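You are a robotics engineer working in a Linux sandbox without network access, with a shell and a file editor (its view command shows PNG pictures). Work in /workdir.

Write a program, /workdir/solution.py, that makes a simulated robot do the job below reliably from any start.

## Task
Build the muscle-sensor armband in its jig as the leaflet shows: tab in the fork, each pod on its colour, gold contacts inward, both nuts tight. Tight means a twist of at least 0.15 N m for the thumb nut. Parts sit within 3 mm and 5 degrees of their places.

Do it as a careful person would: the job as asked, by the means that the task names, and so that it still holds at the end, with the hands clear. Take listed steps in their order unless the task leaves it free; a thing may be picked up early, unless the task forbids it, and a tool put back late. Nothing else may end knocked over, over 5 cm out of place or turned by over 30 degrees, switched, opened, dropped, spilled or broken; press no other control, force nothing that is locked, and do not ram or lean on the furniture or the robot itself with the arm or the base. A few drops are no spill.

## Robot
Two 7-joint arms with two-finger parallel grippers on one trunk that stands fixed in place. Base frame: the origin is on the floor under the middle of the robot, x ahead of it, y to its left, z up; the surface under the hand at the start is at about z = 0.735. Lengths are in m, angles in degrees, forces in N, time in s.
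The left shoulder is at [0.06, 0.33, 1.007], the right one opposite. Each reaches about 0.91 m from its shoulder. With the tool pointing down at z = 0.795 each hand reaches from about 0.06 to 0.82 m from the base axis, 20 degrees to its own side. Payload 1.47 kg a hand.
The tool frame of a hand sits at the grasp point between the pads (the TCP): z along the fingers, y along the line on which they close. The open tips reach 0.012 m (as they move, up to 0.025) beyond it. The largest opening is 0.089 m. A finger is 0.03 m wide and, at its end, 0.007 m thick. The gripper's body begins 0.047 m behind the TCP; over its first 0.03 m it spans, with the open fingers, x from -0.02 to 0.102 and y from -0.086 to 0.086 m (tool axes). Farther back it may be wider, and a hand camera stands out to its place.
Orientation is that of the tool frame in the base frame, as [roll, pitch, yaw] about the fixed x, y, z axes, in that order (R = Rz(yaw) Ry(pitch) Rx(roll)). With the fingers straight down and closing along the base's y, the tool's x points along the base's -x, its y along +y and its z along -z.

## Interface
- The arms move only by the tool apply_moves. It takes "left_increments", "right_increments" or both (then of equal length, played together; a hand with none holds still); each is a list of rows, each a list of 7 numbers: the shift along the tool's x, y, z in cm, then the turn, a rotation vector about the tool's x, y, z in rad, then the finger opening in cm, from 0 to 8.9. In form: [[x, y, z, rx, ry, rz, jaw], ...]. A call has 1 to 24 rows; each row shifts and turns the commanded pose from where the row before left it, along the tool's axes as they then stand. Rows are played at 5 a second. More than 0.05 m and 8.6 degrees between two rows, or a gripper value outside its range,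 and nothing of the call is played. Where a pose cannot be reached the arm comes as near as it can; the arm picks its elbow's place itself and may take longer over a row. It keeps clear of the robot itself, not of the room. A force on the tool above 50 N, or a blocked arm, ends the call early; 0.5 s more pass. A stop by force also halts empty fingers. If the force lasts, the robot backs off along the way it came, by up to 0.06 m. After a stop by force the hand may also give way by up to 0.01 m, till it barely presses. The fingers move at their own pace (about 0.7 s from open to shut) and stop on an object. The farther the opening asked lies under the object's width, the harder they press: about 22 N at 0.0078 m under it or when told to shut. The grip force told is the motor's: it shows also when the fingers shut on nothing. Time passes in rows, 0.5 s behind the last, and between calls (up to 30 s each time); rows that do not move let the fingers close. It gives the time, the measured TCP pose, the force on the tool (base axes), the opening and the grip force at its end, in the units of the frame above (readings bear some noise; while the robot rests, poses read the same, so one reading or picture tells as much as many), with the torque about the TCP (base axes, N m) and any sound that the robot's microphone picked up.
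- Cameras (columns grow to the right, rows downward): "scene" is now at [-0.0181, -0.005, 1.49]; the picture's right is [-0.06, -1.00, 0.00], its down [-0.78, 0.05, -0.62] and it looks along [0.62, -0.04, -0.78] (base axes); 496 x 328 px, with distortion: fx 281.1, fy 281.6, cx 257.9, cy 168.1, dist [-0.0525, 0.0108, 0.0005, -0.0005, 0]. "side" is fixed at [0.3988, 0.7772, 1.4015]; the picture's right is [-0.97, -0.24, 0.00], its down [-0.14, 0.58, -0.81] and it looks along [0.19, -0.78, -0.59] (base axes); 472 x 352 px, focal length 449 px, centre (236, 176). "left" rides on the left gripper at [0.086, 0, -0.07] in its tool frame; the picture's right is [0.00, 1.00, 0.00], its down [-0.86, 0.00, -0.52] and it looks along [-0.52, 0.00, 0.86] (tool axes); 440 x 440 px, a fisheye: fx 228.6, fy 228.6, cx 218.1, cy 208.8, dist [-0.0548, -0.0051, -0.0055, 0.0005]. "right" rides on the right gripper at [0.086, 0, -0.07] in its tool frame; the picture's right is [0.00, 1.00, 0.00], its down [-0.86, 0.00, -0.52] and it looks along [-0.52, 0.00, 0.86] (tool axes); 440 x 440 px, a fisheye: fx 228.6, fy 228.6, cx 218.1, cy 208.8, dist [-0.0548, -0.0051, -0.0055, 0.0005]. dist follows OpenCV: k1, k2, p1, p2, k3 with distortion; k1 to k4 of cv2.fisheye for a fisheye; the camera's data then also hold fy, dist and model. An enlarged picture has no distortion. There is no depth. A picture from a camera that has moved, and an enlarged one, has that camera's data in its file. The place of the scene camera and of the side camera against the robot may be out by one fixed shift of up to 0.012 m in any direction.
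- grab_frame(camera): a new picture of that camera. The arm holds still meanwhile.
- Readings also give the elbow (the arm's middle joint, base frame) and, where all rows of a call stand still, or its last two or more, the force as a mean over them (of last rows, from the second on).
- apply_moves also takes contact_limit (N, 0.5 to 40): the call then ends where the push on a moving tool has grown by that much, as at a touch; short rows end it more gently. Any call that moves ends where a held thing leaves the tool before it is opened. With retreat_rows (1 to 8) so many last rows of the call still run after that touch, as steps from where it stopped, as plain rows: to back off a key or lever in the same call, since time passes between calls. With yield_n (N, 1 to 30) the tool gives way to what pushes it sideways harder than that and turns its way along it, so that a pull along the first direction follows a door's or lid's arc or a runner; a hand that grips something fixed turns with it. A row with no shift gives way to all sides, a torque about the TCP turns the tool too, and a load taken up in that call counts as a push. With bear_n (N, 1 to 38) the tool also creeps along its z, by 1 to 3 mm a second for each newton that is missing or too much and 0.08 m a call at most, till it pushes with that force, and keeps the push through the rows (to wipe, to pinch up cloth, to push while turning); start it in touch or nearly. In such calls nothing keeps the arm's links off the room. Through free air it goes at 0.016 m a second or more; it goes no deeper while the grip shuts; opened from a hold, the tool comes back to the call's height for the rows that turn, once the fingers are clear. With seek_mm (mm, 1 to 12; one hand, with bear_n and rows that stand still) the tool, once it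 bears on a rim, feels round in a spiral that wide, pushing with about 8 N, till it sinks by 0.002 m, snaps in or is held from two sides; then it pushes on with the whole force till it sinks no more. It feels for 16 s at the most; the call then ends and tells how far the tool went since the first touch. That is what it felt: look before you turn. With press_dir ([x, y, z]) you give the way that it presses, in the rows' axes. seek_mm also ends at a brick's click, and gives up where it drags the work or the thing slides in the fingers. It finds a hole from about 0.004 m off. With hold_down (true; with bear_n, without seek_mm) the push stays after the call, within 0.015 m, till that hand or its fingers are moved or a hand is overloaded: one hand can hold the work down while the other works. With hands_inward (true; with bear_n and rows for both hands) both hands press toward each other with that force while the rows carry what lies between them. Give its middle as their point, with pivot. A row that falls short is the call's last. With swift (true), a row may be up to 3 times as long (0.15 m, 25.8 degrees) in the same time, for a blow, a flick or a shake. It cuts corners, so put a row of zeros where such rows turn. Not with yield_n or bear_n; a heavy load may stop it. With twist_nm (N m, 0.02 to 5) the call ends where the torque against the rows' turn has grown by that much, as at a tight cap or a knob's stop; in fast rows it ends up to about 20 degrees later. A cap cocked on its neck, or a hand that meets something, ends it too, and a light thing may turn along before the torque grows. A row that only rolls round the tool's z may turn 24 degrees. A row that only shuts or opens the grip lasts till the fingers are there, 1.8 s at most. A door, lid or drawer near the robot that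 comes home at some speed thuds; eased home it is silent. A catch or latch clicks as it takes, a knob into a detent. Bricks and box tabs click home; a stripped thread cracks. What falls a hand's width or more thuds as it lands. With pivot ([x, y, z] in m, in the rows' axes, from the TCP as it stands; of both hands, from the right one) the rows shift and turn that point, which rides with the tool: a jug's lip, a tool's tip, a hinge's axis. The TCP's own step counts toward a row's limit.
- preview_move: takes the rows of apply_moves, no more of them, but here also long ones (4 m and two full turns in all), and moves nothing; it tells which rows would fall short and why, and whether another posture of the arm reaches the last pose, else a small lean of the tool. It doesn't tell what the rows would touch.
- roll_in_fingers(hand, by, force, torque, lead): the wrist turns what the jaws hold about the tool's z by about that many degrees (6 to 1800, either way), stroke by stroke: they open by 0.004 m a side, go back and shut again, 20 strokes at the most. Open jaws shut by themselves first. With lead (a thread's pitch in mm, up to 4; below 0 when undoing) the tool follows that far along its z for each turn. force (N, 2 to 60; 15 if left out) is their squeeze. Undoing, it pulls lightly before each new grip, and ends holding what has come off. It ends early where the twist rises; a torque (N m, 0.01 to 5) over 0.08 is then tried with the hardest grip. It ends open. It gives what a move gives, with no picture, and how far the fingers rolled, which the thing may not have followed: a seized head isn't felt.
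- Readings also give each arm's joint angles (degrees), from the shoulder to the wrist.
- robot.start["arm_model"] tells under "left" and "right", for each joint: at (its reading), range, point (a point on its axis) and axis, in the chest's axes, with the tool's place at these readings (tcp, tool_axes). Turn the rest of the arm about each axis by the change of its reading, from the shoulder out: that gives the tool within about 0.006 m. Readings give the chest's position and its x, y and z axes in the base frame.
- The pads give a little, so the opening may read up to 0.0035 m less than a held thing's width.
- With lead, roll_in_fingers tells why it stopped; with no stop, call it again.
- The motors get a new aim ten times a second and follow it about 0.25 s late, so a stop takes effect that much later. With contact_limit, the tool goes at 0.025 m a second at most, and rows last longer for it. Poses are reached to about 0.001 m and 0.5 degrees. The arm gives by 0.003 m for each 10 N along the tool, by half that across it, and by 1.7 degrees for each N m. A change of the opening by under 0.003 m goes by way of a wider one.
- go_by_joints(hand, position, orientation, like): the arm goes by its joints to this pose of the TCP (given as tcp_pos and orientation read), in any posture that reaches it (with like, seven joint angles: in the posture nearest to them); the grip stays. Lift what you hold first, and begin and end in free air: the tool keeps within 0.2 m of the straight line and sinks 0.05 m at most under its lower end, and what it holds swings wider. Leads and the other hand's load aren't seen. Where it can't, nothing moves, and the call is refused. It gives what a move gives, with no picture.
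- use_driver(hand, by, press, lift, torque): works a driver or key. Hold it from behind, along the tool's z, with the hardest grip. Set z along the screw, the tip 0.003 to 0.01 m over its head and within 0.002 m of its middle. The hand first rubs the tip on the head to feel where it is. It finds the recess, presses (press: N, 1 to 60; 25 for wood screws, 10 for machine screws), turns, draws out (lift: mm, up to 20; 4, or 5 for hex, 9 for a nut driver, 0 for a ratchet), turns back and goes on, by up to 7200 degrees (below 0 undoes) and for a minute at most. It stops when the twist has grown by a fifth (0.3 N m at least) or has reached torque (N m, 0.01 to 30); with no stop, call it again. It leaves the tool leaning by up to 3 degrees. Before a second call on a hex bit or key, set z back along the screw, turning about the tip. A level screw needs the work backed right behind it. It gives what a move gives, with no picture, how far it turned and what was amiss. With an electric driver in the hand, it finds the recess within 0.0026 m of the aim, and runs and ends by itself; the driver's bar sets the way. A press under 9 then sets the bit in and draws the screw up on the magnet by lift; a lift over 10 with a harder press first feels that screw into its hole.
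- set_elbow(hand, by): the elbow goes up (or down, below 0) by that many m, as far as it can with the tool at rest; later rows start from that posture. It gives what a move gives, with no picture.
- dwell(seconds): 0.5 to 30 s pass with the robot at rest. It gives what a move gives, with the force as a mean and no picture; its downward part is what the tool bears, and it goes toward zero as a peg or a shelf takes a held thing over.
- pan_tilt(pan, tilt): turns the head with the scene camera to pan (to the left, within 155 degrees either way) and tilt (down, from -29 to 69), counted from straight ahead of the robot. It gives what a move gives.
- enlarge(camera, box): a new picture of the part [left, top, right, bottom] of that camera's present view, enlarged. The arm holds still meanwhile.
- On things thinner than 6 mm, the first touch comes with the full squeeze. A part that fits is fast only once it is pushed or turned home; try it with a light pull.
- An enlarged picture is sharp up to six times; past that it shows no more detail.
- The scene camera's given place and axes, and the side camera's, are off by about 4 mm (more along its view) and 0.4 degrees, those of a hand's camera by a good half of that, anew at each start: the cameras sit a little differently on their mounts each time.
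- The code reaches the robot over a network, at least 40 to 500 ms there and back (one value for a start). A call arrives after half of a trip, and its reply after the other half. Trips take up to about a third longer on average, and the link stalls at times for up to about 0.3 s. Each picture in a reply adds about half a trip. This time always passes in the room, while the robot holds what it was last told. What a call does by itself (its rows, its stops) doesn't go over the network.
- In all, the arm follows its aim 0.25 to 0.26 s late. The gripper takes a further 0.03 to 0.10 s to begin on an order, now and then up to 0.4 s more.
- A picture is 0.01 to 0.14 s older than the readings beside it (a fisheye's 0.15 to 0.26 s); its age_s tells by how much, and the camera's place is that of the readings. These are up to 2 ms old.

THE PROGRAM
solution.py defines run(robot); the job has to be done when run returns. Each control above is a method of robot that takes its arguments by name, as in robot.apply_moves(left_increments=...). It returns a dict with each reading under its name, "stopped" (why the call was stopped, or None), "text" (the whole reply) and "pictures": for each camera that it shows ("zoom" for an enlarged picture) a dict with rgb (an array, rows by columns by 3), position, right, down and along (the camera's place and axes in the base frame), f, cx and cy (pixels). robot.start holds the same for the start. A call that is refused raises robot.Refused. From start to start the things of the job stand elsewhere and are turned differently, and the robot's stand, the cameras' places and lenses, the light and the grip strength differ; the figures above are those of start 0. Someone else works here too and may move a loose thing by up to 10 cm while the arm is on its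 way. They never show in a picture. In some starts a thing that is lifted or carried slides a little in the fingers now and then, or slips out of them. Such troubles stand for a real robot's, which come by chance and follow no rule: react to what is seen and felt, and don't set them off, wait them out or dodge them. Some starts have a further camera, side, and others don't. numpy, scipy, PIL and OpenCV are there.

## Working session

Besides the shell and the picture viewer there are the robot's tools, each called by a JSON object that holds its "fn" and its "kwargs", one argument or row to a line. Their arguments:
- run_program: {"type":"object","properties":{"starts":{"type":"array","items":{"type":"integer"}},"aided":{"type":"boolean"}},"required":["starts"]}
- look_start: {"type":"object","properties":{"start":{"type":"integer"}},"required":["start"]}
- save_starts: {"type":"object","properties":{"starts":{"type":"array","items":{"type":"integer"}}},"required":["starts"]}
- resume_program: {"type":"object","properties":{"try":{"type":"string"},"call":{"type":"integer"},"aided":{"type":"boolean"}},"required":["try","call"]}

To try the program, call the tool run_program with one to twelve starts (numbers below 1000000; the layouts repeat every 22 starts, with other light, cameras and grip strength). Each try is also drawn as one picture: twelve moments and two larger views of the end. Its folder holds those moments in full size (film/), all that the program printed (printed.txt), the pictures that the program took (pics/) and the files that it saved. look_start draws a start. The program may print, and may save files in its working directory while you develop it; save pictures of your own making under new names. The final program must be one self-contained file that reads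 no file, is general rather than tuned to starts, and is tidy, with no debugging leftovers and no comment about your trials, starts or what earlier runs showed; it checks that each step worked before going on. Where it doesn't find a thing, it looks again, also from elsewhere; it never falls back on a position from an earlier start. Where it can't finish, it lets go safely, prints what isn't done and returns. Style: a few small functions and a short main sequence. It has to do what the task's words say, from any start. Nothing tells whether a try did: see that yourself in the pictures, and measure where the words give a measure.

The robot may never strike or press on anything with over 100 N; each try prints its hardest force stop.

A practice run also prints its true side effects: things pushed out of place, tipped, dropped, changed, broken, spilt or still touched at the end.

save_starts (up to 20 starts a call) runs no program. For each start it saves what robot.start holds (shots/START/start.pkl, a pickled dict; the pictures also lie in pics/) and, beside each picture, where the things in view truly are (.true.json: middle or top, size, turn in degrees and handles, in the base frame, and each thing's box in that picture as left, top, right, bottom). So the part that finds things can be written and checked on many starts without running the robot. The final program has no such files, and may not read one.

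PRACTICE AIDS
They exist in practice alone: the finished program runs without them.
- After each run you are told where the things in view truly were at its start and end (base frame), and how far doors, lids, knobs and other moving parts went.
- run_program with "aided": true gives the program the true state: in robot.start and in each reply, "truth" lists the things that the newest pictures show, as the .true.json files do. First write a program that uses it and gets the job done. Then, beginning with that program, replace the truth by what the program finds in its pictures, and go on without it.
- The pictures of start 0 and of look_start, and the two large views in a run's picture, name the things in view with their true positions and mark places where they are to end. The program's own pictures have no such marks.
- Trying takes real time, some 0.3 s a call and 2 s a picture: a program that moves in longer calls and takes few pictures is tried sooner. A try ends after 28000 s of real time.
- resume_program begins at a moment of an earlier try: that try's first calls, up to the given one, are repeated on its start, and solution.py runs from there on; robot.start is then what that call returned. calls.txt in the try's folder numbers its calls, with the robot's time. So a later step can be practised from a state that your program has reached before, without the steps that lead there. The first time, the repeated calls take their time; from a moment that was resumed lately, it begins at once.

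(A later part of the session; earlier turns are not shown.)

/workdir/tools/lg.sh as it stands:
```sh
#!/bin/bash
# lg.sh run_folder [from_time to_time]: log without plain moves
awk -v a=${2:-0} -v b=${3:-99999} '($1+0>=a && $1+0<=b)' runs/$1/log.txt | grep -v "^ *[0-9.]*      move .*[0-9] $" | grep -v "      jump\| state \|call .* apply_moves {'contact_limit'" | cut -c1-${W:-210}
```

View /workdir/v/a.jpg

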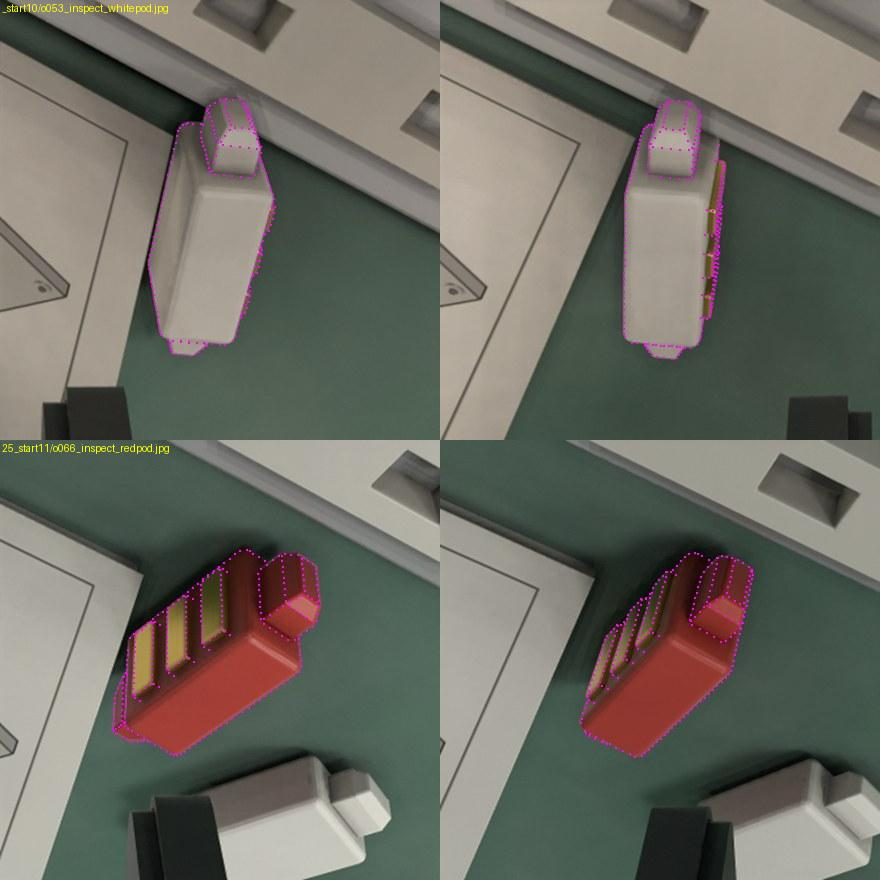

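```bash
cd /workdir && W=200 tools/lg.sh 025_start16 1050 2400 | grep -v "pushed\|move .*STOP\|roll_in\|  plan" 
```

```text
1052.7 survey o064 real 19 total 2451 cpu 488 rss 428
1052.7 TRANSFER first nut seat (725.9 -179.4 735.2|yaw -164.1 tilt 0.0)
1070.2   inspect first nut True o065 g0.81 m69 (724.8 -179.9 736.3|yaw -163.7 tilt 0.2) d[-1.2 -0.5  1.1] r[ 0.1 -0.2  0.3]  real 15
1094.7   measure first nut o066 g0.00 m0 (498.8 26.3 820.5|yaw -179.9 tilt 0.0) in tool d[ 0.6 -0.3  1.5] r[-0.   0.1  0.1] 
1094.7 TROUBLE the first nut is not in the fingers
1094.7 CLEAR the first nut is not in the fingers
1100.8 survey o067 real 48 total 2585 cpu 536 rss 428
1100.8   found first nut 0.71 (340.5 19.0 746.0|yaw 16.1 tilt 90.0)
1100.8 SEEK first nut 0.7137138874266468 (340.5 19.0 746.0|yaw 16.1 tilt 90.0) [array([0.5, 0. , 0.8])]
1141.1   inspect first nut True o068 g0.72 m60 (332.7 19.0 731.2|yaw 25.9 tilt 0.9) d[ -7.8   0.  -14.8] r[ 114.1   29.1 -113.8]  real 16
1141.1   sought 1.00 (332.7 19.0 731.2|yaw 25.9 tilt 0.9)
1141.1 TRANSFER first nut seat (332.7 19.0 731.2|yaw 25.9 tilt 0.9)
1157.8   inspect first nut True o069 g0.76 m63 (332.5 19.0 731.1|yaw 166.6 tilt 1.0) d[-0.2 -0.1 -0.1] r[ -1.7  -1.8 140.7]  real 15
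1180.8   measure first nut o070 g0.51 m29 (705.0 104.0 819.4|yaw 179.6 tilt 7.0) in tool d[-1.3  0.6  2.4] r[-0.1 -7.   0. ] 
1186.7   measure first nut o071 g0.56 m34 (498.8 27.1 824.9|yaw 179.9 tilt 1.4) in tool d[-0.3  0.5 -0.6] r[-0.  -1.3  0. ] 
1197.4   lower: sunk 9.3 left -1.3 d[ 0.2  0.2 -1.3] r[ 0.1 -0.2 -0.1]
1206.0    flipped white 0.74 59 -> 0.84 62
1206.0   inspect first nut True o072 g0.74 m59 g0.84 m62 (499.4 26.4 749.2|yaw 0.4 tilt 0.9) d[ 1.4  0.4 14. ] r[ -0.6 179.4   1.1]  real 14
1206.0 RESULT first nut not seated (499.4 26.4 749.2|yaw 49.3 tilt 0.9)
1212.0 survey o073 real 14 total 2775 cpu 563 rss 428
1212.0 TRANSFER first nut seat (499.4 26.4 749.2|yaw 49.3 tilt 0.9)
1232.4   inspect first nut True o074 g0.72 m55 (499.0 25.5 750.3|yaw 50.9 tilt 0.6) d[-0.4 -0.9  1. ] r[-0.2  0.2  1.6]  real 15
1265.9   measure first nut o075 g0.80 m60 (502.7 -38.9 837.0|yaw 119.0 tilt 89.6) in tool d[-0.1 -0.2 -0. ] r[-0.4  0.6  0.1] 
1275.6   lower: sunk 10.8 left -2.8 d[-0.3  0.6 -2.8] r[-0.2  0.2 -0.1]
1293.2   inspect first nut True o076 g0.79 m34 g0.79 m67 (511.6 -45.6 735.0|yaw -71.2 tilt 0.1) d[  8.7  -6.6 -22. ] r[-61.1  98.2 112.8]  real 29
1293.2 RESULT first nut not seated (511.6 -45.6 735.0|yaw -71.2 tilt 0.1)
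1299.9 survey o077 real 13 total 2934 cpu 595 rss 428
1299.9 TRANSFER first nut seat (511.6 -45.6 735.0|yaw -71.2 tilt 0.1)
1316.5   inspect first nut True o078 g0.79 m67 (510.9 -44.7 735.6|yaw -71.6 tilt 0.2) d[-0.7  0.9  0.6] r[ 0.1  0.  -0.3]  real 14
1336.0   measure first nut o079 g0.58 m45 (703.0 102.4 821.3|yaw -60.0 tilt 0.3) in tool d[-0.4 -0.1  1. ] r[-0.1 -0.3  0.1] 
1343.1   lower: sunk 4.0 left 9.0 d[-0.  -0.1  9. ] r[ 0.   0.3 -0. ]
1351.5    call 631 apply_moves {'bear_n': 4, 'seek_mm': 4} stopped: stopped in row 1 (left hand): it sank and bears again, or is held from two sides; the commanded pose is now the measured one | left 
1351.5   felt: sunk 4.0
1511.0   inspect first nut True o080 g0.86 m76 (704.6 103.1 799.6|yaw -59.0 tilt 0.3) d[ 0.3 -0.3  0.8] r[-0.1  0.1  0.9]  real 15
1511.0 RESULT first nut done (704.6 103.1 799.6|yaw -59.0 tilt 0.3)
1521.2 survey o081 real 16 total 3367 cpu 618 rss 428
1521.2 TRANSFER second nut seat (631.0 -199.5 735.2|yaw -74.8 tilt 0.0)
1542.3   inspect second nut True o082 g0.83 m71 (629.3 -199.8 735.8|yaw -135.6 tilt 0.5) d[-1.8 -0.3  0.6] r[  0.4   0.3 -60.8]  real 11
1564.0   measure second nut o083 g0.66 m49 (498.8 24.0 822.2|yaw -135.0 tilt 0.5) in tool d[ 0.   0.7 -0.3] r[0.  0.4 0.1] 
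1574.4   lower: sunk 7.4 left 0.6 d[0.2 0.2 0.6] r[0.1 0.1 0. ]
1582.8   inspect second nut True o084 g0.84 m72 (499.0 26.1 736.4|yaw -134.3 tilt 0.3) d[1.  0.1 1.1] r[ 0.2 -0.2  0.7]  real 11
1582.8 RESULT second nut not seated (499.0 26.1 736.4|yaw -134.3 tilt 0.3)
1589.2 survey o085 real 12 total 3464 cpu 643 rss 428
1589.2 TRANSFER second nut seat (499.0 26.1 736.4|yaw -134.3 tilt 0.3)
1612.0   inspect second nut True o086 g0.80 m68 (498.3 26.3 735.5|yaw 135.4 tilt 0.2) d[-0.7  0.2 -0.9] r[  0.1   0.4 -90.3]  real 12
1640.2   measure second nut o087 g0.53 m39 (497.8 -35.2 824.2|yaw 134.8 tilt 0.6) in tool d[ 0.   1.  -1.9] r[0.5 0.1 0.1] 
1650.7   lower: sunk 7.9 left 0.1 d[-0.  -1.3  0.1] r[ 0.1 -0.2 -0.2]
1659.2   inspect second nut True o088 g0.71 m57 (497.8 -35.8 735.6|yaw 135.7 tilt 0.9) d[-0.2 -1.8  0.4] r[-0.   0.9  0.7]  real 13
1659.2 RESULT second nut not seated (497.8 -35.8 735.6|yaw 135.7 tilt 0.9)
1665.3 survey o089 real 12 total 3570 cpu 680 rss 428
1665.3 TRANSFER second nut seat (497.8 -35.8 735.6|yaw 135.7 tilt 0.9)
1687.8   inspect second nut True o090 g0.78 m65 (498.1 -35.9 735.9|yaw 134.7 tilt 0.2) d[ 0.4 -0.2  0.3] r[ 0.1 -1.1 -1. ]  real 12
1715.4   measure second nut o091 g0.55 m41 (497.2 25.0 821.4|yaw 134.6 tilt 0.5) in tool d[-0.5  0.8  0.8] r[-0.1 -0.4  0.4] 
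1725.5   lower: sunk 7.4 left 0.6 d[ 0.9 -0.6  0.6] r[-0.1 -0.1 -0. ]
1734.3   inspect second nut True o092 g0.82 m69 (500.4 24.5 736.5|yaw 134.1 tilt 0.4) d[ 2.4 -1.5  1.3] r[ 0.  -0.4 -0.9]  real 11
1734.3 RESULT second nut not seated (500.4 24.5 736.5|yaw 134.1 tilt 0.4)
1740.5 survey o093 real 11 total 3686 cpu 716 rss 428
1740.5 TRANSFER second nut seat (500.4 24.5 736.5|yaw 134.1 tilt 0.4)
1763.3   inspect second nut True o094 g0.77 m64 (499.6 24.4 735.4|yaw 136.1 tilt 0.6) d[-0.7 -0.1 -1.1] r[0.5 0.5 2. ]  real 10
1784.0   measure second nut o095 g0.69 m50 (498.5 -34.8 821.3|yaw 135.0 tilt 0.3) in tool d[0.2 0.6 1. ] r[-0.1 -0.2  0.1] 
1788.3   lower: sunk -57.4 left 65.4 d[ 0.8  0.5 65.4] r[ 0.1  0.1 -0. ]
1789.5 TROUBLE the second nut is not in the fingers
1789.5 CLEAR the second nut is not in the fingers
1794.4 survey o096 real 7 total 3766 cpu 741 rss 428
1794.4   found second nut 0.83 (499.2 -33.6 735.2|yaw 120.1 tilt 0.0)
1794.4 TRANSFER second nut seat (499.2 -33.6 735.2|yaw 120.1 tilt 0.0)
1813.5   inspect second nut True o097 g0.81 m69 (497.2 -33.8 735.6|yaw 134.8 tilt 0.3) d[-2.  -0.3  0.4] r[ 0.3 -0.  14.7]  real 11
1836.2   measure second nut o098 g0.65 m50 (498.2 25.2 823.5|yaw 134.9 tilt 1.1) in tool d[ 0.3  0.4 -1.4] r[0.6 0.7 0.1] 
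1847.7   lower: sunk 7.1 left 0.9 d[ 0.6 -0.3  0.9] r[ 0.1 -0.1 -0.1]
1856.2   inspect second nut True o099 g0.82 m70 (499.0 25.1 735.7|yaw 134.5 tilt 0.2) d[ 1.  -0.9  0.4] r[ 0.2  0.1 -0.5]  real 12
1856.2 RESULT second nut not seated (499.0 25.1 735.7|yaw 134.5 tilt 0.2)
1862.5 survey o100 real 12 total 3866 cpu 766 rss 428
1862.5 TRANSFER second nut seat (499.0 25.1 735.7|yaw 134.5 tilt 0.2)
1886.5   inspect second nut True o101 g0.83 m71 (499.5 25.3 736.4|yaw 134.3 tilt 0.3) d[0.5 0.1 0.8] r[-0.  -0.4 -0.3]  real 14
1914.0   measure second nut o102 g0.68 m50 (497.3 -35.6 821.6|yaw 134.9 tilt 0.7) in tool d[-0.7  0.6  0.8] r[ 0.6 -0.2  0.1] 
1924.6   lower: sunk 7.5 left 0.5 d[ 0.6 -0.1  0.5] r[-0.1 -0.1 -0.1]
1933.9   inspect second nut True o103 g0.84 m72 (499.1 -34.6 736.0|yaw 135.3 tilt 0.3) d[ 1.1 -0.6  0.8] r[ 0.3 -0.   0.3]  real 14
1933.9 RESULT second nut not seated (499.1 -34.6 736.0|yaw 135.3 tilt 0.3)
1940.8 survey o104 real 16 total 3997 cpu 802 rss 428
1940.8 TRANSFER second nut seat (499.1 -34.6 736.0|yaw 135.3 tilt 0.3)
1964.3   inspect second nut True o105 g0.79 m67 (498.9 -34.5 735.7|yaw -119.3 tilt 0.1) d[-0.3  0.1 -0.4] r[ -0.1  -0.3 105.4]  real 13
1985.3   measure second nut o106 g0.58 m42 (498.0 25.7 821.9|yaw -134.8 tilt 0.3) in tool d[-0.5  1.   0.2] r[-0.3  0.4 -0.1] 
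1995.4   lower: sunk 7.5 left 0.5 d[-0.7  0.6  0.5] r[ 0.2 -0.1  0.1]
2004.8   inspect second nut True o107 g0.77 m64 (497.7 25.9 735.9|yaw -132.9 tilt 0.3) d[-0.3 -0.1  0.7] r[ 0.2 -0.2  2.1]  real 12
2004.8 RESULT second nut not seated (497.7 25.9 735.9|yaw -132.9 tilt 0.3)
2010.3 survey o108 real 13 total 4114 cpu 829 rss 428
2010.3 TRANSFER second nut seat (497.7 25.9 735.9|yaw -132.9 tilt 0.3)
2033.0   inspect second nut True o109 g0.79 m66 (497.6 25.7 735.7|yaw 135.8 tilt 0.2) d[-0.1 -0.2 -0.2] r[  0.1   0.5 -91.3]  real 12
2059.2   measure second nut o110 g0.56 m41 (497.5 -34.4 822.1|yaw 135.2 tilt 0.2) in tool d[-0.7  0.6  0.1] r[-0. -0.  0.] 
2069.5   lower: sunk 8.0 left -0.0 d[ 0.3  0.7 -0. ] r[0.1 0.2 0.2]
2078.2   inspect second nut True o111 g0.75 m62 (498.2 -33.9 736.3|yaw 135.9 tilt 0.1) d[0.2 0.1 1.1] r[ 0.1 -0.1  0.9]  real 11
2078.2 RESULT second nut not seated (498.2 -33.9 736.3|yaw 135.9 tilt 0.1)
2084.0 survey o112 real 11 total 4222 cpu 861 rss 428
2084.0 TRANSFER second nut seat (498.2 -33.9 736.3|yaw 135.9 tilt 0.1)
2103.2   inspect second nut True o113 g0.80 m68 (497.9 -33.9 736.0|yaw 29.9 tilt 0.2) d[-0.2 -0.  -0.3] r[   0.3    0.1 -106. ]  real 14
2131.7   measure second nut o114 g0.53 m36 (496.1 24.8 820.6|yaw 45.0 tilt 0.4) in tool d[-1.7  0.9  1.6] r[-0.1 -0.2 -0.2] 
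2141.8   lower: sunk 7.6 left 0.4 d[ 0.4 -0.7  0.4] r[-0.1 -0.1 -0.1]
2151.4   inspect second nut True o115 g0.80 m67 (498.4 24.8 735.3|yaw 44.5 tilt 0.1) d[ 0.4 -1.2  0.1] r[ 0.1 -0.  -0.5]  real 15
2151.4 RESULT second nut not seated (498.4 24.8 735.3|yaw 44.5 tilt 0.1)
2157.8 survey o116 real 13 total 4338 cpu 892 rss 428
2157.8 TRANSFER second nut seat (498.4 24.8 735.3|yaw 44.5 tilt 0.1)
2181.2   inspect second nut True o117 g0.81 m69 (498.6 24.6 736.1|yaw 150.7 tilt 0.1) d[ 0.2 -0.2  0.8] r[ -0.   -0.2 106.2]  real 12
2209.6   measure second nut o118 g0.66 m51 (498.3 -34.1 822.5|yaw 135.3 tilt 0.4) in tool d[ 0.1  0.4 -0.6] r[-0.   0.2 -0.1] 
2219.6   lower: sunk 7.5 left 0.5 d[-0.3  1.2  0.5] r[-0.1  0.1  0.3]
2228.2   inspect second nut True o119 g0.75 m62 (497.5 -33.2 735.8|yaw -87.2 tilt 0.5) d[-0.5  0.8  0.6] r[  0.3   0.6 137.8]  real 13
2228.2 RESULT second nut not seated (497.5 -33.2 735.8|yaw -87.2 tilt 0.5)
2234.4 survey o120 real 12 total 4454 cpu 928 rss 428
2234.4 TRANSFER second nut seat (497.5 -33.2 735.8|yaw -87.2 tilt 0.5)
2257.9   inspect second nut True o121 g0.82 m70 (497.7 -33.0 735.8|yaw -29.2 tilt 0.3) d[ 0.2  0.2 -0. ] r[ 0.6 -0.5 58. ]  real 13
2280.0   measure second nut o122 g0.52 m38 (497.3 25.9 822.3|yaw -45.0 tilt 0.2) in tool d[-1.3  0.7 -0.6] r[-0.  -0.2 -0. ] 
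2290.1   lower: sunk 7.2 left 0.8 d[-0.3  0.4  0.8] r[0.  0.1 0.1]
2298.8   inspect second nut True o123 g0.80 m68 (498.0 25.9 735.8|yaw -120.3 tilt 0.2) d[ 0.  -0.1  0.6] r[  0.2  -0.  -75.3]  real 13
2298.8 RESULT second nut not seated (498.0 25.9 735.8|yaw -120.3 tilt 0.2)
2304.1 survey o124 real 14 total 4575 cpu 956 rss 428
2304.1 TRANSFER second nut seat (498.0 25.9 735.8|yaw -120.3 tilt 0.2)
2323.8   inspect second nut True o125 g0.80 m68 (498.1 25.7 736.0|yaw 150.4 tilt 0.2) d[ 0.1 -0.2  0.1] r[  0.1   0.2 -89.4]  real 13
2346.9   measure second nut o126 g0.55 m39 (498.4 -34.6 823.2|yaw 135.1 tilt 0.4) in tool d[ 0.2  0.9 -1.1] r[ 0.3 -0.3  0.1] 
2357.3   lower: sunk 7.7 left 0.3 d[-0.4 -0.2  0.3] r[0.  0.1 0.1]
2365.8   inspect second nut True o127 g0.80 m68 (498.2 -35.0 735.8|yaw 135.1 tilt 0.2) d[ 0.2 -1.   0.6] r[ 0.  -0.2  0.1]  real 13
2365.8 RESULT second nut not seated (498.2 -35.0 735.8|yaw 135.1 tilt 0.2)
2365.8 CLEAR None
2373.6 END real 4691
```

```bash
cd /workdir && W=175 tools/lg.sh 025_start13 0 4600 | grep "TRANSFER\|RESULT\|TROUBLE\|SEEK\|sought" 
```

```text
  92.8 SEEK pod ring 0.4857116961880727 (528.2 309.2 735.0|yaw 69.1 tilt 0.0) []
 134.1   sought 1.00 (535.2 305.2 735.4|yaw 67.0 tilt 0.1)
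 134.1 SEEK green pod 0.721915968749281 (677.3 356.0 735.0|yaw -3.3 tilt 0.0) []
 151.4   sought 1.00 (677.1 348.1 734.5|yaw -1.8 tilt 0.2)
 151.4 SEEK yellow pod 0.6427008630805285 (442.0 -50.5 735.0|yaw 130.5 tilt 0.0) []
 171.0   sought 1.00 (447.1 -41.9 734.9|yaw -48.2 tilt 0.5)
 171.0 SEEK orange pod 0.6047404784395864 (515.3 -178.2 735.0|yaw -81.8 tilt 0.0) []
 196.2   sought 1.00 (519.1 -164.7 735.1|yaw -78.0 tilt 0.5)
 196.2 SEEK red pod 0.6558363021234701 (802.0 559.7 735.0|yaw 21.2 tilt 0.0) []
 227.2   sought 1.00 (799.4 543.8 734.9|yaw 22.3 tilt 0.2)
 227.2 SEEK black pod 0.7629429474220828 (599.8 145.5 743.0|yaw 51.2 tilt 0.0) []
 246.9   sought 1.00 (601.6 146.2 743.3|yaw 46.9 tilt 0.3)
 246.9 SEEK white pod 0.5800695430069853 (827.6 713.2 748.0|yaw -122.8 tilt 90.0) []
 334.0   sought 1.00 (677.9 163.7 743.8|yaw 102.7 tilt 0.5)
 334.0 SEEK purple pod 0.7065203586824774 (661.6 553.5 748.0|yaw 113.6 tilt 90.0) []
 367.1   sought 1.00 (708.5 510.3 749.4|yaw -16.2 tilt 89.3)
 367.1 SEEK blue pod 0.605773662794728 (677.6 305.3 735.0|yaw 95.8 tilt 0.0) []
 387.2   sought 1.00 (677.8 299.1 735.7|yaw 97.3 tilt 0.1)
 387.2 SEEK top ring 0.4148761095905045 (642.6 -17.6 735.0|yaw 77.4 tilt 0.0) []
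 407.4   sought 1.00 (642.1 -11.3 734.9|yaw 77.0 tilt 0.5)
 407.4 SEEK second nut 0.7442595793984375 (502.3 -88.8 735.0|yaw -164.5 tilt 0.0) []
 422.0   sought 1.00 (506.8 -79.2 735.0|yaw 135.8 tilt 0.3)
 422.0 TRANSFER black pod aside (601.6 146.2 743.3|yaw 46.9 tilt 0.3)
 482.1 RESULT black pod not seated (485.8 73.7 734.8|yaw 45.8 tilt 0.3)
 490.3 SEEK yellow pod 0.6406958233640193 (442.1 -50.5 735.0|yaw 130.5 tilt 0.0) [array([ 0.4, -0. ,  0.8])]
 532.2   sought 1.00 (447.4 -41.9 734.9|yaw -48.1 tilt 0.5)
 532.2 SEEK orange pod 0.6012052844554235 (515.3 -178.2 735.0|yaw -82.2 tilt 0.0) [array([ 0.5, -0.2,  0.8])]
 558.4   sought 1.00 (519.1 -164.7 735.4|yaw -78.0 tilt 0.4)
 558.4 SEEK red pod 0.6848989746465881 (802.8 560.1 735.0|yaw 21.1 tilt 0.0) [array([0.8, 0.5, 0.8])]
 591.8   sought 1.00 (799.2 543.7 735.1|yaw 22.2 tilt 0.4)
 591.8 SEEK purple pod 0.7028359363148724 (661.6 553.3 748.0|yaw 117.3 tilt 90.0) [array([0.7, 0.5, 0.7])]
 618.7   sought 1.00 (708.3 510.3 749.0|yaw 27.8 tilt 89.9)
 618.7 SEEK second nut 0.7483804212442093 (502.4 -88.9 735.0|yaw -179.9 tilt 0.0) [array([ 0.5, -0.1,  0.7])]
 639.5   sought 1.00 (506.9 -79.0 735.1|yaw -44.3 tilt 0.1)
 639.5 TRANSFER white pod aside (677.9 163.7 743.8|yaw 102.7 tilt 0.5)
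 697.5 RESULT white pod not seated (486.2 153.9 734.8|yaw 90.2 tilt 0.2)
 728.9 SEEK green pod 0.7047748084897193 (677.5 356.0 735.0|yaw -2.7 tilt 0.0) [array([0.7, 0.3, 0.8])]
 771.4   sought 1.00 (676.8 347.7 735.7|yaw -1.9 tilt 0.3)
 771.4 SEEK yellow pod 0.6375489394969208 (441.9 -50.5 735.0|yaw 130.8 tilt 0.0) [array([ 0.4, -0. ,  0.8])]
 790.3   sought 1.00 (447.7 -41.9 734.6|yaw -48.2 tilt 0.5)
 790.3 SEEK orange pod 0.5995414021289587 (515.3 -178.3 735.0|yaw -78.5 tilt 0.0) [array([ 0.5, -0.2,  0.8])]
 818.5   sought 1.00 (519.0 -164.5 735.4|yaw -78.1 tilt 0.4)
 818.5 SEEK red pod 0.6790198203481446 (802.9 560.2 735.0|yaw 21.1 tilt 0.0) [array([0.8, 0.5, 0.8])]
 852.5   sought 1.00 (798.8 543.7 735.4|yaw 22.1 tilt 0.2)
 852.5 SEEK purple pod 0.6945883394994543 (709.1 525.5 748.0|yaw -62.5 tilt 90.0) [array([0.7, 0.5, 0.7])]
 879.0   sought 1.00 (708.9 510.1 748.4|yaw -26.0 tilt 89.7)
 879.0 SEEK second nut 0.7499370901049466 (502.3 -88.9 735.0|yaw -89.9 tilt 0.0) [array([ 0.5, -0.1,  0.7])]
 900.2   sought 1.00 (506.4 -79.0 735.6|yaw 148.7 tilt 0.4)
 900.2 TRANSFER pod ring seat (535.2 305.2 735.4|yaw 67.0 tilt 0.1)
 967.0 RESULT pod ring done (655.6 150.5 742.9|yaw -90.3 tilt 0.1)
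 978.4 SEEK green pod 0.7116734684671041 (677.3 355.9 735.0|yaw -3.6 tilt 0.0) [array([0.7, 0.3, 0.8])]
1020.2   sought 1.00 (676.2 347.8 735.9|yaw -1.8 tilt 0.1)
1020.2 SEEK yellow pod 0.6391423349482418 (442.1 -50.4 735.0|yaw 130.6 tilt 0.0) [array([ 0.4, -0. ,  0.8])]
1038.7   sought 1.00 (447.3 -41.8 734.9|yaw -48.2 tilt 0.5)
1038.7 SEEK orange pod 0.5990486505720025 (515.3 -178.1 735.0|yaw -78.9 tilt 0.0) [array([ 0.5, -0.2,  0.8])]
1066.9   sought 1.00 (519.1 -164.7 735.3|yaw -78.1 tilt 0.4)
1066.9 SEEK red pod 0.6606353397540898 (801.5 560.1 735.0|yaw 25.4 tilt 0.0) [array([0.8, 0.5, 0.8])]
1099.0   sought 1.00 (799.3 543.5 734.7|yaw 22.2 tilt 0.3)
1099.0 SEEK purple pod 0.6976006614914326 (707.8 524.6 748.0|yaw -70.5 tilt 90.0) [array([0.7, 0.5, 0.7])]
1123.6   sought 1.00 (708.5 510.4 749.4|yaw -11.1 tilt 89.5)
1123.6 SEEK second nut 0.7419734752630743 (502.4 -88.8 735.0|yaw 164.6 tilt 0.0) [array([ 0.5, -0.1,  0.7])]
1142.7   sought 1.00 (506.4 -79.1 735.5|yaw 148.7 tilt 0.5)
1142.7 TRANSFER green pod seat (676.2 347.8 735.9|yaw -1.8 tilt 0.1)
1221.1 RESULT green pod not seated (513.0 1.7 734.7|yaw -138.5 tilt 0.0)
1228.5 SEEK yellow pod 0.6426202986931587 (442.1 -50.4 735.0|yaw 130.3 tilt 0.0) [array([ 0.4, -0. ,  0.8])]
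1270.7   sought 1.00 (447.5 -41.8 734.5|yaw -48.4 tilt 0.6)
1270.7 SEEK orange pod 0.5989876955181315 (515.4 -178.1 735.0|yaw -82.1 tilt 0.0) [array([ 0.5, -0.2,  0.8])]
1298.0   sought 1.00 (519.1 -164.7 735.5|yaw -78.0 tilt 0.4)
1298.0 SEEK red pod 0.6807283456824674 (802.3 560.0 735.0|yaw 21.8 tilt 0.0) [array([0.8, 0.5, 0.8])]
1332.2   sought 1.00 (798.9 543.7 735.3|yaw 22.1 tilt 0.1)
1332.2 SEEK purple pod 0.7105657660910882 (708.0 524.6 748.0|yaw -76.3 tilt 90.0) [array([0.7, 0.5, 0.7])]
1359.8   sought 1.00 (708.5 510.3 749.2|yaw -21.3 tilt 89.5)
1359.8 SEEK second nut 0.7394816131088878 (502.4 -88.8 735.0|yaw 164.6 tilt 0.0) [array([ 0.5, -0.1,  0.7])]
1381.2   sought 1.00 (507.0 -79.0 734.9|yaw -30.3 tilt 0.3)
1381.2 TRANSFER green pod seat (513.0 1.7 734.7|yaw -138.5 tilt 0.0)
1444.7 RESULT green pod done (687.0 192.9 743.6|yaw -36.3 tilt 0.8)
1453.9 SEEK yellow pod 0.6441092288217153 (442.0 -50.5 735.0|yaw 130.5 tilt 0.0) [array([ 0.4, -0. ,  0.8])]
1496.1   sought 1.00 (447.8 -41.7 733.9|yaw -48.3 tilt 0.6)
1496.1 SEEK orange pod 0.6038922988892104 (515.3 -178.2 735.0|yaw -81.9 tilt 0.0) [array([ 0.5, -0.2,  0.8])]
1524.3   sought 1.00 (519.4 -164.6 734.8|yaw -78.0 tilt 0.4)
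1524.3 SEEK red pod 0.6842689883588117 (804.5 561.2 735.0|yaw 20.9 tilt 0.0) [array([0.8, 0.5, 0.8])]
1558.3   sought 1.00 (798.7 543.5 735.4|yaw 22.0 tilt 0.1)
1558.3 SEEK purple pod 0.6974499820961597 (709.1 525.4 748.0|yaw -65.4 tilt 90.0) [array([0.7, 0.5, 0.7])]
1585.7   sought 1.00 (708.3 510.6 749.2|yaw 45.1 tilt 90.0)
1585.7 SEEK second nut 0.7489143536398452 (502.3 -88.9 735.0|yaw 90.1 tilt 0.0) [array([ 0.5, -0.1,  0.7])]
1607.5   sought 1.00 (506.3 -79.1 735.6|yaw 138.4 tilt 0.6)
1607.5 TRANSFER yellow pod seat (447.8 -41.7 733.9|yaw -48.3 tilt 0.6)
1673.3 RESULT yellow pod done (706.3 167.0 743.6|yaw -72.4 tilt 0.0)
1681.2 SEEK orange pod 0.6086214714681675 (515.3 -178.1 735.0|yaw -81.8 tilt 0.0) [array([ 0.5, -0.2,  0.8])]
1726.9   sought 1.00 (519.1 -164.7 735.6|yaw -78.1 tilt 0.4)
1726.9 SEEK red pod 0.682796239266925 (802.9 560.3 735.0|yaw 21.2 tilt 0.0) [array([0.8, 0.5, 0.8])]
1758.6   sought 1.00 (798.5 543.7 736.0|yaw 22.0 tilt 0.1)
1758.6 SEEK purple pod 0.6954611890418022 (661.6 553.4 748.0|yaw 118.7 tilt 90.0) [array([0.7, 0.5, 0.7])]
1786.4   sought 1.00 (708.8 510.2 748.7|yaw -29.3 tilt 89.6)
1786.4 SEEK second nut 0.7458162396265084 (502.4 -88.8 735.0|yaw -89.9 tilt 0.0) [array([ 0.5, -0.1,  0.7])]
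1808.1   sought 1.00 (506.7 -79.1 735.1|yaw -45.0 tilt 0.4)
1808.1 TRANSFER orange pod seat (519.1 -164.7 735.6|yaw -78.1 tilt 0.4)
1898.8 RESULT orange pod done (706.1 133.9 744.2|yaw -108.6 tilt 0.1)
1905.4 SEEK red pod 0.6779301158770811 (804.5 561.2 735.0|yaw 21.0 tilt 0.0) [array([0.8, 0.5, 0.8])]
1947.2   sought 1.00 (799.2 543.6 735.1|yaw 22.1 tilt 0.0)
1947.2 SEEK purple pod 0.697318026375464 (709.1 525.5 748.0|yaw -61.4 tilt 90.0) [array([0.7, 0.5, 0.7])]
1973.8   sought 1.00 (708.3 510.6 749.5|yaw 91.7 tilt 89.9)
1973.8 SEEK second nut 0.7462358166542488 (502.3 -88.9 735.0|yaw -179.9 tilt 0.0) [array([ 0.5, -0.1,  0.7])]
1994.9   sought 1.00 (506.7 -79.2 735.3|yaw 137.5 tilt 0.3)
1994.9 TRANSFER red pod seat (799.2 543.6 735.1|yaw 22.1 tilt 0.0)
2027.8 TROUBLE the red pod is not in the fingers
2033.7 SEEK red pod 0.6715192248485276 (803.9 560.3 735.0|yaw 22.5 tilt 0.0) [array([0.8, 0.5, 0.9])]
2082.7   sought 1.00 (800.8 543.9 735.3|yaw 21.7 tilt 0.2)
2082.7 SEEK purple pod 0.7033232319818391 (661.7 553.4 748.0|yaw 118.2 tilt 90.0) [array([0.7, 0.5, 0.7])]
2110.1   sought 1.00 (707.9 510.6 749.6|yaw 94.9 tilt 89.9)
2110.1 SEEK second nut 0.7439010904882091 (502.4 -88.8 735.0|yaw 0.1 tilt 0.0) [array([ 0.5, -0.1,  0.7])]
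2131.2   sought 1.00 (506.9 -79.2 734.7|yaw -137.6 tilt 0.5)
2131.2 TRANSFER red pod seat (800.8 543.9 735.3|yaw 21.7 tilt 0.2)
2194.7 RESULT red pod done (685.7 108.2 743.6|yaw -144.5 tilt 0.2)
2202.6 SEEK purple pod 0.707364531656905 (661.7 553.4 748.0|yaw 118.9 tilt 90.0) [array([0.7, 0.5, 0.7])]
2241.1   sought 1.00 (708.8 510.2 748.6|yaw -31.4 tilt 89.7)
2241.1 SEEK second nut 0.7411838027748451 (502.3 -88.9 735.0|yaw 15.6 tilt 0.0) [array([ 0.5, -0.1,  0.7])]
2260.5   sought 1.00 (506.6 -79.2 735.2|yaw -165.3 tilt 0.3)
2260.5 TRANSFER black pod seat (485.8 73.7 734.8|yaw 45.8 tilt 0.3)
2292.4 TROUBLE the right arm was stopped on its way
2300.7 SEEK black pod 0.7316143445089659 (501.8 82.3 735.0|yaw 64.6 tilt 0.0) [array([0.6, 0.1, 0.9])]
2336.4   sought 1.00 (507.6 85.7 734.8|yaw 58.8 tilt 0.3)
2336.4 SEEK purple pod 0.7094364676442932 (661.9 553.9 748.0|yaw 122.3 tilt 90.0) [array([0.7, 0.5, 0.7])]
2369.3   sought 1.00 (708.5 510.1 749.3|yaw -23.3 tilt 89.4)
2369.3 SEEK second nut 0.7439273182128989 (502.4 -88.9 735.0|yaw -179.9 tilt 0.0) [array([ 0.5, -0.1,  0.7])]
2391.1   sought 1.00 (506.9 -79.0 734.6|yaw 46.3 tilt 0.2)
2391.1 TRANSFER black pod seat (507.6 85.7 734.8|yaw 58.8 tilt 0.3)
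2426.1 TROUBLE the black pod is not in the fingers
2435.4 SEEK black pod 0.5171877080449752 (607.8 79.7 742.5|yaw 159.2 tilt 90.0) [array([0.6, 0.1, 0.8])]
2476.9   sought 1.00 (593.9 34.7 740.6|yaw -9.2 tilt 71.2)
2476.9 SEEK purple pod 0.699972616046029 (709.1 525.5 748.0|yaw -64.2 tilt 90.0) [array([0.7, 0.5, 0.7])]
2510.4   sought 1.00 (708.4 510.5 749.1|yaw 18.3 tilt 89.9)
2510.4 SEEK second nut 0.7447099857621766 (502.4 -88.9 735.0|yaw 90.1 tilt 0.0) [array([ 0.5, -0.1,  0.7])]
2531.4   sought 1.00 (507.1 -78.9 734.8|yaw 136.3 tilt 0.2)
2531.4 TRANSFER black pod seat (593.9 34.7 740.6|yaw -9.2 tilt 71.2)
2590.8 RESULT black pod not seated (513.7 75.7 742.7|yaw 89.9 tilt 89.7)
2600.2 SEEK purple pod 0.7052066992915376 (661.6 553.4 748.0|yaw 110.7 tilt 90.0) [array([0.7, 0.5, 0.7])]
2642.7   sought 1.00 (708.2 510.5 749.3|yaw -3.9 tilt 89.8)
2642.7 SEEK second nut 0.7465459030333269 (502.4 -88.9 735.0|yaw -179.9 tilt 0.0) [array([ 0.5, -0.1,  0.7])]
2665.0   sought 1.00 (506.6 -79.3 735.1|yaw -43.1 tilt 0.5)
2665.0 TRANSFER black pod seat (513.7 75.7 742.7|yaw 89.9 tilt 89.7)
2729.7 RESULT black pod not seated (480.8 -6.3 734.6|yaw -45.1 tilt 0.1)
2745.3 SEEK purple pod 0.7101800874389853 (661.6 553.4 748.0|yaw 114.1 tilt 90.0) [array([0.7, 0.5, 0.7])]
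2787.6   sought 1.00 (708.8 510.3 748.6|yaw -27.2 tilt 89.4)
2787.6 SEEK second nut 0.7382397096330445 (502.4 -88.9 735.0|yaw 89.9 tilt 0.0) [array([ 0.5, -0.1,  0.7])]
2807.6   sought 1.00 (506.4 -79.0 735.6|yaw 46.9 tilt 0.4)
2807.6 TRANSFER black pod seat (480.8 -6.3 734.6|yaw -45.1 tilt 0.1)
2842.0 TROUBLE the right arm was stopped on its way
2849.9 SEEK black pod 0.5160568587448118 (604.0 77.7 742.5|yaw 164.8 tilt 90.0) [array([0.6, 0.1, 0.8])]
2891.4   sought 1.00 (596.4 83.4 757.2|yaw 179.6 tilt 71.1)
2891.4 SEEK purple pod 0.711185088029452 (661.6 553.4 748.0|yaw 115.2 tilt 90.0) [array([0.7, 0.5, 0.7])]
2920.8   sought 1.00 (708.4 510.4 749.3|yaw -14.3 tilt 89.3)
2920.8 SEEK top ring 0.4409613422354757 (644.5 -23.1 735.0|yaw 77.1 tilt 0.0) [array([ 0.6, -0. ,  0.7])]
2939.9   sought 1.00 (644.8 -15.2 735.0|yaw 77.6 tilt 0.4)
2939.9 SEEK second nut 0.7384566735281615 (502.4 -88.9 735.0|yaw 164.7 tilt 0.0) [array([ 0.5, -0.1,  0.7])]
2951.9   sought 1.00 (506.8 -78.9 735.3|yaw 136.0 tilt 0.2)
2951.9 TRANSFER black pod seat (596.4 83.4 757.2|yaw 179.6 tilt 71.1)
2982.8 TROUBLE the black pod cannot be set down as it is held
3004.8 SEEK black pod 0.577943385660166 (478.7 70.5 742.5|yaw 90.2 tilt 90.0) [array([0.5, 0.1, 0.7])]
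3046.0   sought 1.00 (487.0 74.4 742.5|yaw 90.1 tilt 89.9)
3046.0 SEEK purple pod 0.7059152424196243 (661.6 553.4 748.0|yaw 113.6 tilt 90.0) [array([0.7, 0.5, 0.7])]
3074.9   sought 1.00 (707.9 510.7 749.9|yaw 84.9 tilt 89.9)
3074.9 SEEK second nut 0.7481016081719691 (502.4 -88.9 735.0|yaw -179.9 tilt 0.0) [array([ 0.5, -0.1,  0.7])]
3094.0   sought 1.00 (506.1 -79.1 735.9|yaw -32.3 tilt 0.5)
3094.0 TRANSFER black pod seat (487.0 74.4 742.5|yaw 90.1 tilt 89.9)
3152.5 RESULT black pod not seated (496.4 -2.4 734.8|yaw -45.1 tilt 0.0)
3162.7 SEEK purple pod 0.7015068800812786 (661.5 553.3 748.0|yaw 115.2 tilt 90.0) [array([0.7, 0.5, 0.7])]
3197.4   sought 1.00 (708.5 510.4 749.3|yaw 8.1 tilt 89.9)
3197.4 SEEK second nut 0.7447018669456957 (502.3 -88.9 735.0|yaw 90.1 tilt 0.0) [array([ 0.5, -0.1,  0.7])]
3218.4   sought 1.00 (506.9 -79.1 735.1|yaw -30.4 tilt 0.4)
3218.4 TRANSFER black pod seat (496.4 -2.4 734.8|yaw -45.1 tilt 0.0)
3279.7 RESULT black pod done (623.2 108.0 743.4|yaw 143.3 tilt 1.6)
3288.9 SEEK purple pod 0.7031253920038073 (661.6 553.4 748.0|yaw 114.7 tilt 90.0) [array([0.7, 0.5, 0.7])]
3331.0   sought 1.00 (708.4 510.7 749.5|yaw 63.9 tilt 90.0)
3331.0 SEEK second nut 0.7432483619619846 (502.4 -88.9 735.0|yaw 0.1 tilt 0.0) [array([ 0.5, -0.1,  0.7])]
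3352.5   sought 1.00 (506.5 -78.9 735.6|yaw -42.6 tilt 0.4)
3352.5 TRANSFER white pod seat (486.2 153.9 734.8|yaw 90.2 tilt 0.2)
3413.1 RESULT white pod done (604.6 134.8 743.8|yaw 107.3 tilt 0.6)
3426.6 SEEK purple pod 0.7052682635868983 (661.6 553.3 748.0|yaw 113.9 tilt 90.0) [array([0.7, 0.5, 0.7])]
3468.6   sought 1.00 (708.4 510.4 749.2|yaw -21.4 tilt 89.3)
3468.6 SEEK second nut 0.7403037429714778 (502.4 -88.9 735.0|yaw -15.3 tilt 0.0) [array([ 0.5, -0.1,  0.7])]
3488.7   sought 1.00 (507.0 -79.1 734.7|yaw 104.5 tilt 0.4)
3488.7 TRANSFER purple pod seat (708.4 510.4 749.2|yaw -21.4 tilt 89.3)
3549.9 RESULT purple pod not seated (485.8 72.8 734.7|yaw 90.0 tilt 0.3)
3559.2 SEEK second nut 0.7371697597901187 (502.4 -88.8 735.0|yaw -74.4 tilt 0.0) [array([ 0.5, -0.1,  0.7])]
3574.5   sought 1.00 (506.2 -79.2 735.8|yaw -32.3 tilt 0.6)
3574.5 TRANSFER purple pod seat (485.8 72.8 734.7|yaw 90.0 tilt 0.3)
3633.3 RESULT purple pod done (605.7 167.4 743.5|yaw 72.0 tilt 0.3)
3640.7 SEEK second nut 0.7399885958020628 (502.4 -88.8 735.0|yaw -74.4 tilt 0.0) [array([ 0.5, -0.1,  0.7])]
3655.2   sought 1.00 (507.0 -79.1 734.7|yaw -45.0 tilt 0.3)
3655.2 TRANSFER blue pod seat (677.8 299.1 735.7|yaw 97.3 tilt 0.1)
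3711.7 RESULT blue pod done (624.5 193.2 742.9|yaw 35.7 tilt 0.6)
3718.3 SEEK second nut 0.7393829961010537 (502.4 -88.8 735.0|yaw 15.6 tilt 0.0) [array([ 0.5, -0.1,  0.7])]
3732.9   sought 1.00 (506.8 -79.2 735.1|yaw 137.4 tilt 0.4)
3732.9 TRANSFER top ring seat (644.8 -15.2 735.0|yaw 77.6 tilt 0.4)
3782.2 RESULT top ring done (655.4 151.5 788.6|yaw 89.9 tilt 0.3)
3795.1 SEEK second nut 0.7438624422591592 (502.4 -88.8 735.0|yaw 90.2 tilt 0.0) [array([ 0.5, -0.1,  0.7])]
3811.3   sought 1.00 (506.9 -79.2 734.7|yaw -45.0 tilt 0.2)
3811.3 TRANSFER first nut seat (829.8 -187.3 735.0|yaw -120.7 tilt 0.0)
3851.5 TROUBLE the right arm was stopped on its way
3856.9 SEEK first nut 0.7794510136039353 (798.4 -87.2 745.8|yaw 169.1 tilt 90.0) [array([0.5, 0.1, 0.8])]
3876.1   sought 1.00 (797.2 -77.1 745.3|yaw 3.3 tilt 89.4)
3876.1 SEEK second nut 0.7455052988569086 (502.4 -88.9 735.0|yaw 90.1 tilt 0.0) [array([ 0.5, -0.1,  0.7])]
3888.6   sought 1.00 (507.1 -79.2 734.7|yaw 47.7 tilt 0.3)
3888.6 TRANSFER first nut seat (797.2 -77.1 745.3|yaw 3.3 tilt 89.4)
3990.2 RESULT first nut not seated (515.7 55.1 738.1|yaw 132.9 tilt 79.3)
4008.4 SEEK second nut 0.7402460658131523 (502.4 -88.8 735.0|yaw -74.4 tilt 0.0) [array([ 0.5, -0.1,  0.7])]
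4022.7   sought 1.00 (508.0 -79.4 735.0|yaw -89.5 tilt 5.9)
4022.7 TRANSFER first nut seat (515.7 55.1 738.1|yaw 132.9 tilt 79.3)
4122.5 RESULT first nut not seated (514.7 91.9 736.2|yaw -150.0 tilt 0.1)
4130.1 SEEK second nut 0.7407471047984647 (502.4 -88.8 735.0|yaw -74.4 tilt 0.0) [array([ 0.5, -0.1,  0.7])]
4144.4   sought 1.00 (506.9 -79.1 735.1|yaw -135.4 tilt 0.3)
4144.4 TRANSFER first nut seat (514.7 91.9 736.2|yaw -150.0 tilt 0.1)
4350.3 RESULT first nut done (655.3 203.9 799.6|yaw -59.8 tilt 0.2)
4358.3 SEEK second nut 0.7415564710973328 (502.4 -88.8 735.0|yaw 0.2 tilt 0.0) [array([ 0.5, -0.1,  0.7])]
4372.9   sought 1.00 (506.8 -79.1 735.2|yaw 44.1 tilt 0.4)
4372.9 TRANSFER second nut seat (506.8 -79.1 735.2|yaw 44.1 tilt 0.4)
4584.8 RESULT second nut done (655.0 97.7 799.4|yaw -31.2 tilt 0.3)
```

```bash
cd /workdir && W=330 tools/lg.sh 025_start13 0 100 | head -30; ls runs/025_start13 | head -20; for s in 9 10 11 12 13 14 15 16; do grep -h calibrate runs/025_start$s/log.txt | cut -c1-130; done
```

```text
  50.9 calibrate left (655.4 151.0 735.0|yaw -90.1 tilt 0.0) mount [-1.4 -0.5  4.6] [-0.03, 0.24, -0.25] [('o001', '0.79'), ('o002', '0.73'), ('o003', '0.44'), ('o004', '0.43'), ('o005', '0.66'), ('o006', '0.68')] leaflet (846.9 202.8 735.0|yaw -89.8 tilt 0.3)
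  84.0 calibrate right (655.4 151.0 735.0|yaw -90.1 tilt 0.0) mount [1.1 0.8 1.6] [0.2, -0.18, -0.02] [('o007', '0.40'), ('o008', '0.51'), ('o009', '0.50'), ('o010', '0.61')] leaflet (834.5 194.9 735.0|yaw -89.6 tilt 0.3)
  92.8 survey o011 real 606 total 736 cpu 229 rss 431
  92.8   found pod ring 0.49 (528.2 309.2 735.0|yaw 69.1 tilt 0.0)
  92.8   found green pod 0.72 (677.3 356.0 735.0|yaw -3.3 tilt 0.0)
  92.8   found yellow pod 0.64 (442.0 -50.5 735.0|yaw 130.5 tilt 0.0)
  92.8   found orange pod 0.60 (515.3 -178.2 735.0|yaw -81.8 tilt 0.0)
  92.8   found red pod 0.66 (802.0 559.7 735.0|yaw 21.2 tilt 0.0)
  92.8   found black pod 0.76 (599.8 145.5 743.0|yaw 51.2 tilt 0.0)
  92.8   found white pod 0.58 (827.6 713.2 748.0|yaw -122.8 tilt 90.0)
  92.8   found purple pod 0.71 (661.6 553.5 748.0|yaw 113.6 tilt 90.0)
  92.8   found blue pod 0.61 (677.6 305.3 735.0|yaw 95.8 tilt 0.0)
  92.8   found top ring 0.41 (642.6 -17.6 735.0|yaw 77.4 tilt 0.0)
  92.8   found first nut 0.87 (829.8 -187.3 735.0|yaw -120.7 tilt 0.0)
  92.8   found second nut 0.74 (502.3 -88.8 735.0|yaw -164.5 tilt 0.0)
  92.8 SEEK pod ring 0.4857116961880727 (528.2 309.2 735.0|yaw 69.1 tilt 0.0) []
cal_left.pkl
cal_right.pkl
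calls.txt
film
film.png
log.txt
o001_cal.jpg
o002_cal.jpg
o003_cal.jpg
o004_cal.jpg
o005_cal.jpg
o006_cal.jpg
o007_cal.jpg
o008_cal.jpg
o009_cal.jpg
o010_cal.jpg
o011_survey.jpg
o012.pkl
o012_inspect_podring.jpg
o013.pkl
  46.1 calibrate left (655.0 0.9 734.9|yaw -90.0 tilt 0.0) mount [ 1.1 -0.1 -4.4] [0.07, -0.02, -0.01] [('o001', '0.75'), ('o002',
  80.2 calibrate right (655.0 0.9 734.9|yaw -90.0 tilt 0.0) mount [1.1 1.3 1.8] [-0.06, 0.04, -0.04] [('o007', '0.77'), ('o008', '
  50.2 calibrate left (655.6 100.7 735.0|yaw -90.0 tilt 0.0) mount [-2.5 -2.5  3.4] [-0.19, -0.2, 0.36] [('o001', '0.79'), ('o002'
  84.1 calibrate right (655.6 100.7 735.0|yaw -90.0 tilt 0.0) mount [ 1.6  0.  -3.8] [-0.03, 0.11, 0.12] [('o007', '0.81'), ('o008
  48.1 calibrate left (705.2 200.6 735.3|yaw -89.9 tilt 0.0) mount [ 0.5 -2.4  0. ] [-0.08, 0.19, -0.2] [('o001', '0.74'), ('o002'
  81.3 calibrate right (705.2 200.6 735.3|yaw -89.9 tilt 0.0) mount [-0.3 -0.5  1.8] [0.0, 0.04, 0.05] [('o007', '0.49'), ('o008',
  50.6 calibrate left (654.6 101.0 735.0|yaw -89.9 tilt 0.0) mount [-0.2 -0.6 -3.8] [-0.2, 0.04, -0.08] [('o001', '0.79'), ('o002'
  84.3 calibrate right (654.6 101.0 735.0|yaw -89.9 tilt 0.0) mount [-1.8 -0.5  1.9] [0.2, -0.27, -0.06] [('o007', '0.59'), ('o008
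  50.9 calibrate left (655.4 151.0 735.0|yaw -90.1 tilt 0.0) mount [-1.4 -0.5  4.6] [-0.03, 0.24, -0.25] [('o001', '0.79'), ('o002
  84.0 calibrate right (655.4 151.0 735.0|yaw -90.1 tilt 0.0) mount [1.1 0.8 1.6] [0.2, -0.18, -0.02] [('o007', '0.40'), ('o008', 
  47.9 calibrate left (656.4 49.5 734.9|yaw -90.0 tilt 0.0) mount [0.8 0.6 6.1] [0.05, 0.02, 0.21] [('o001', '0.52'), ('o002', '0.
  82.5 calibrate right (656.4 49.5 734.9|yaw -90.0 tilt 0.0) mount [ 2.6  2.2 -6.8] [-0.09, 0.08, -0.07] [('o007', '0.80'), ('o008
  56.6 calibrate left (654.9 0.5 734.9|yaw -89.9 tilt 0.0) mount [-0.5 -1.3 -2.2] [0.16, 0.14, -0.12] [('o001', '0.75'), ('o002', 
  96.4 calibrate right (654.9 0.5 734.9|yaw -89.9 tilt 0.0) mount [ 1.6 -1.7 -5.2] [-0.24, -0.06, 0.06] [('o007', '0.68'), ('o008'
  46.7 calibrate left (704.6 50.2 735.2|yaw -90.0 tilt 0.0) mount [-1.6 -1.3 -3.9] [-0.14, -0.32, -0.0] [('o001', '0.74'), ('o002'
  81.1 calibrate right (704.6 50.2 735.2|yaw -90.0 tilt 0.0) mount [ 2.2 -1.  -1.5] [0.28, -0.1, 0.1] [('o007', '0.72'), ('o008', 
```

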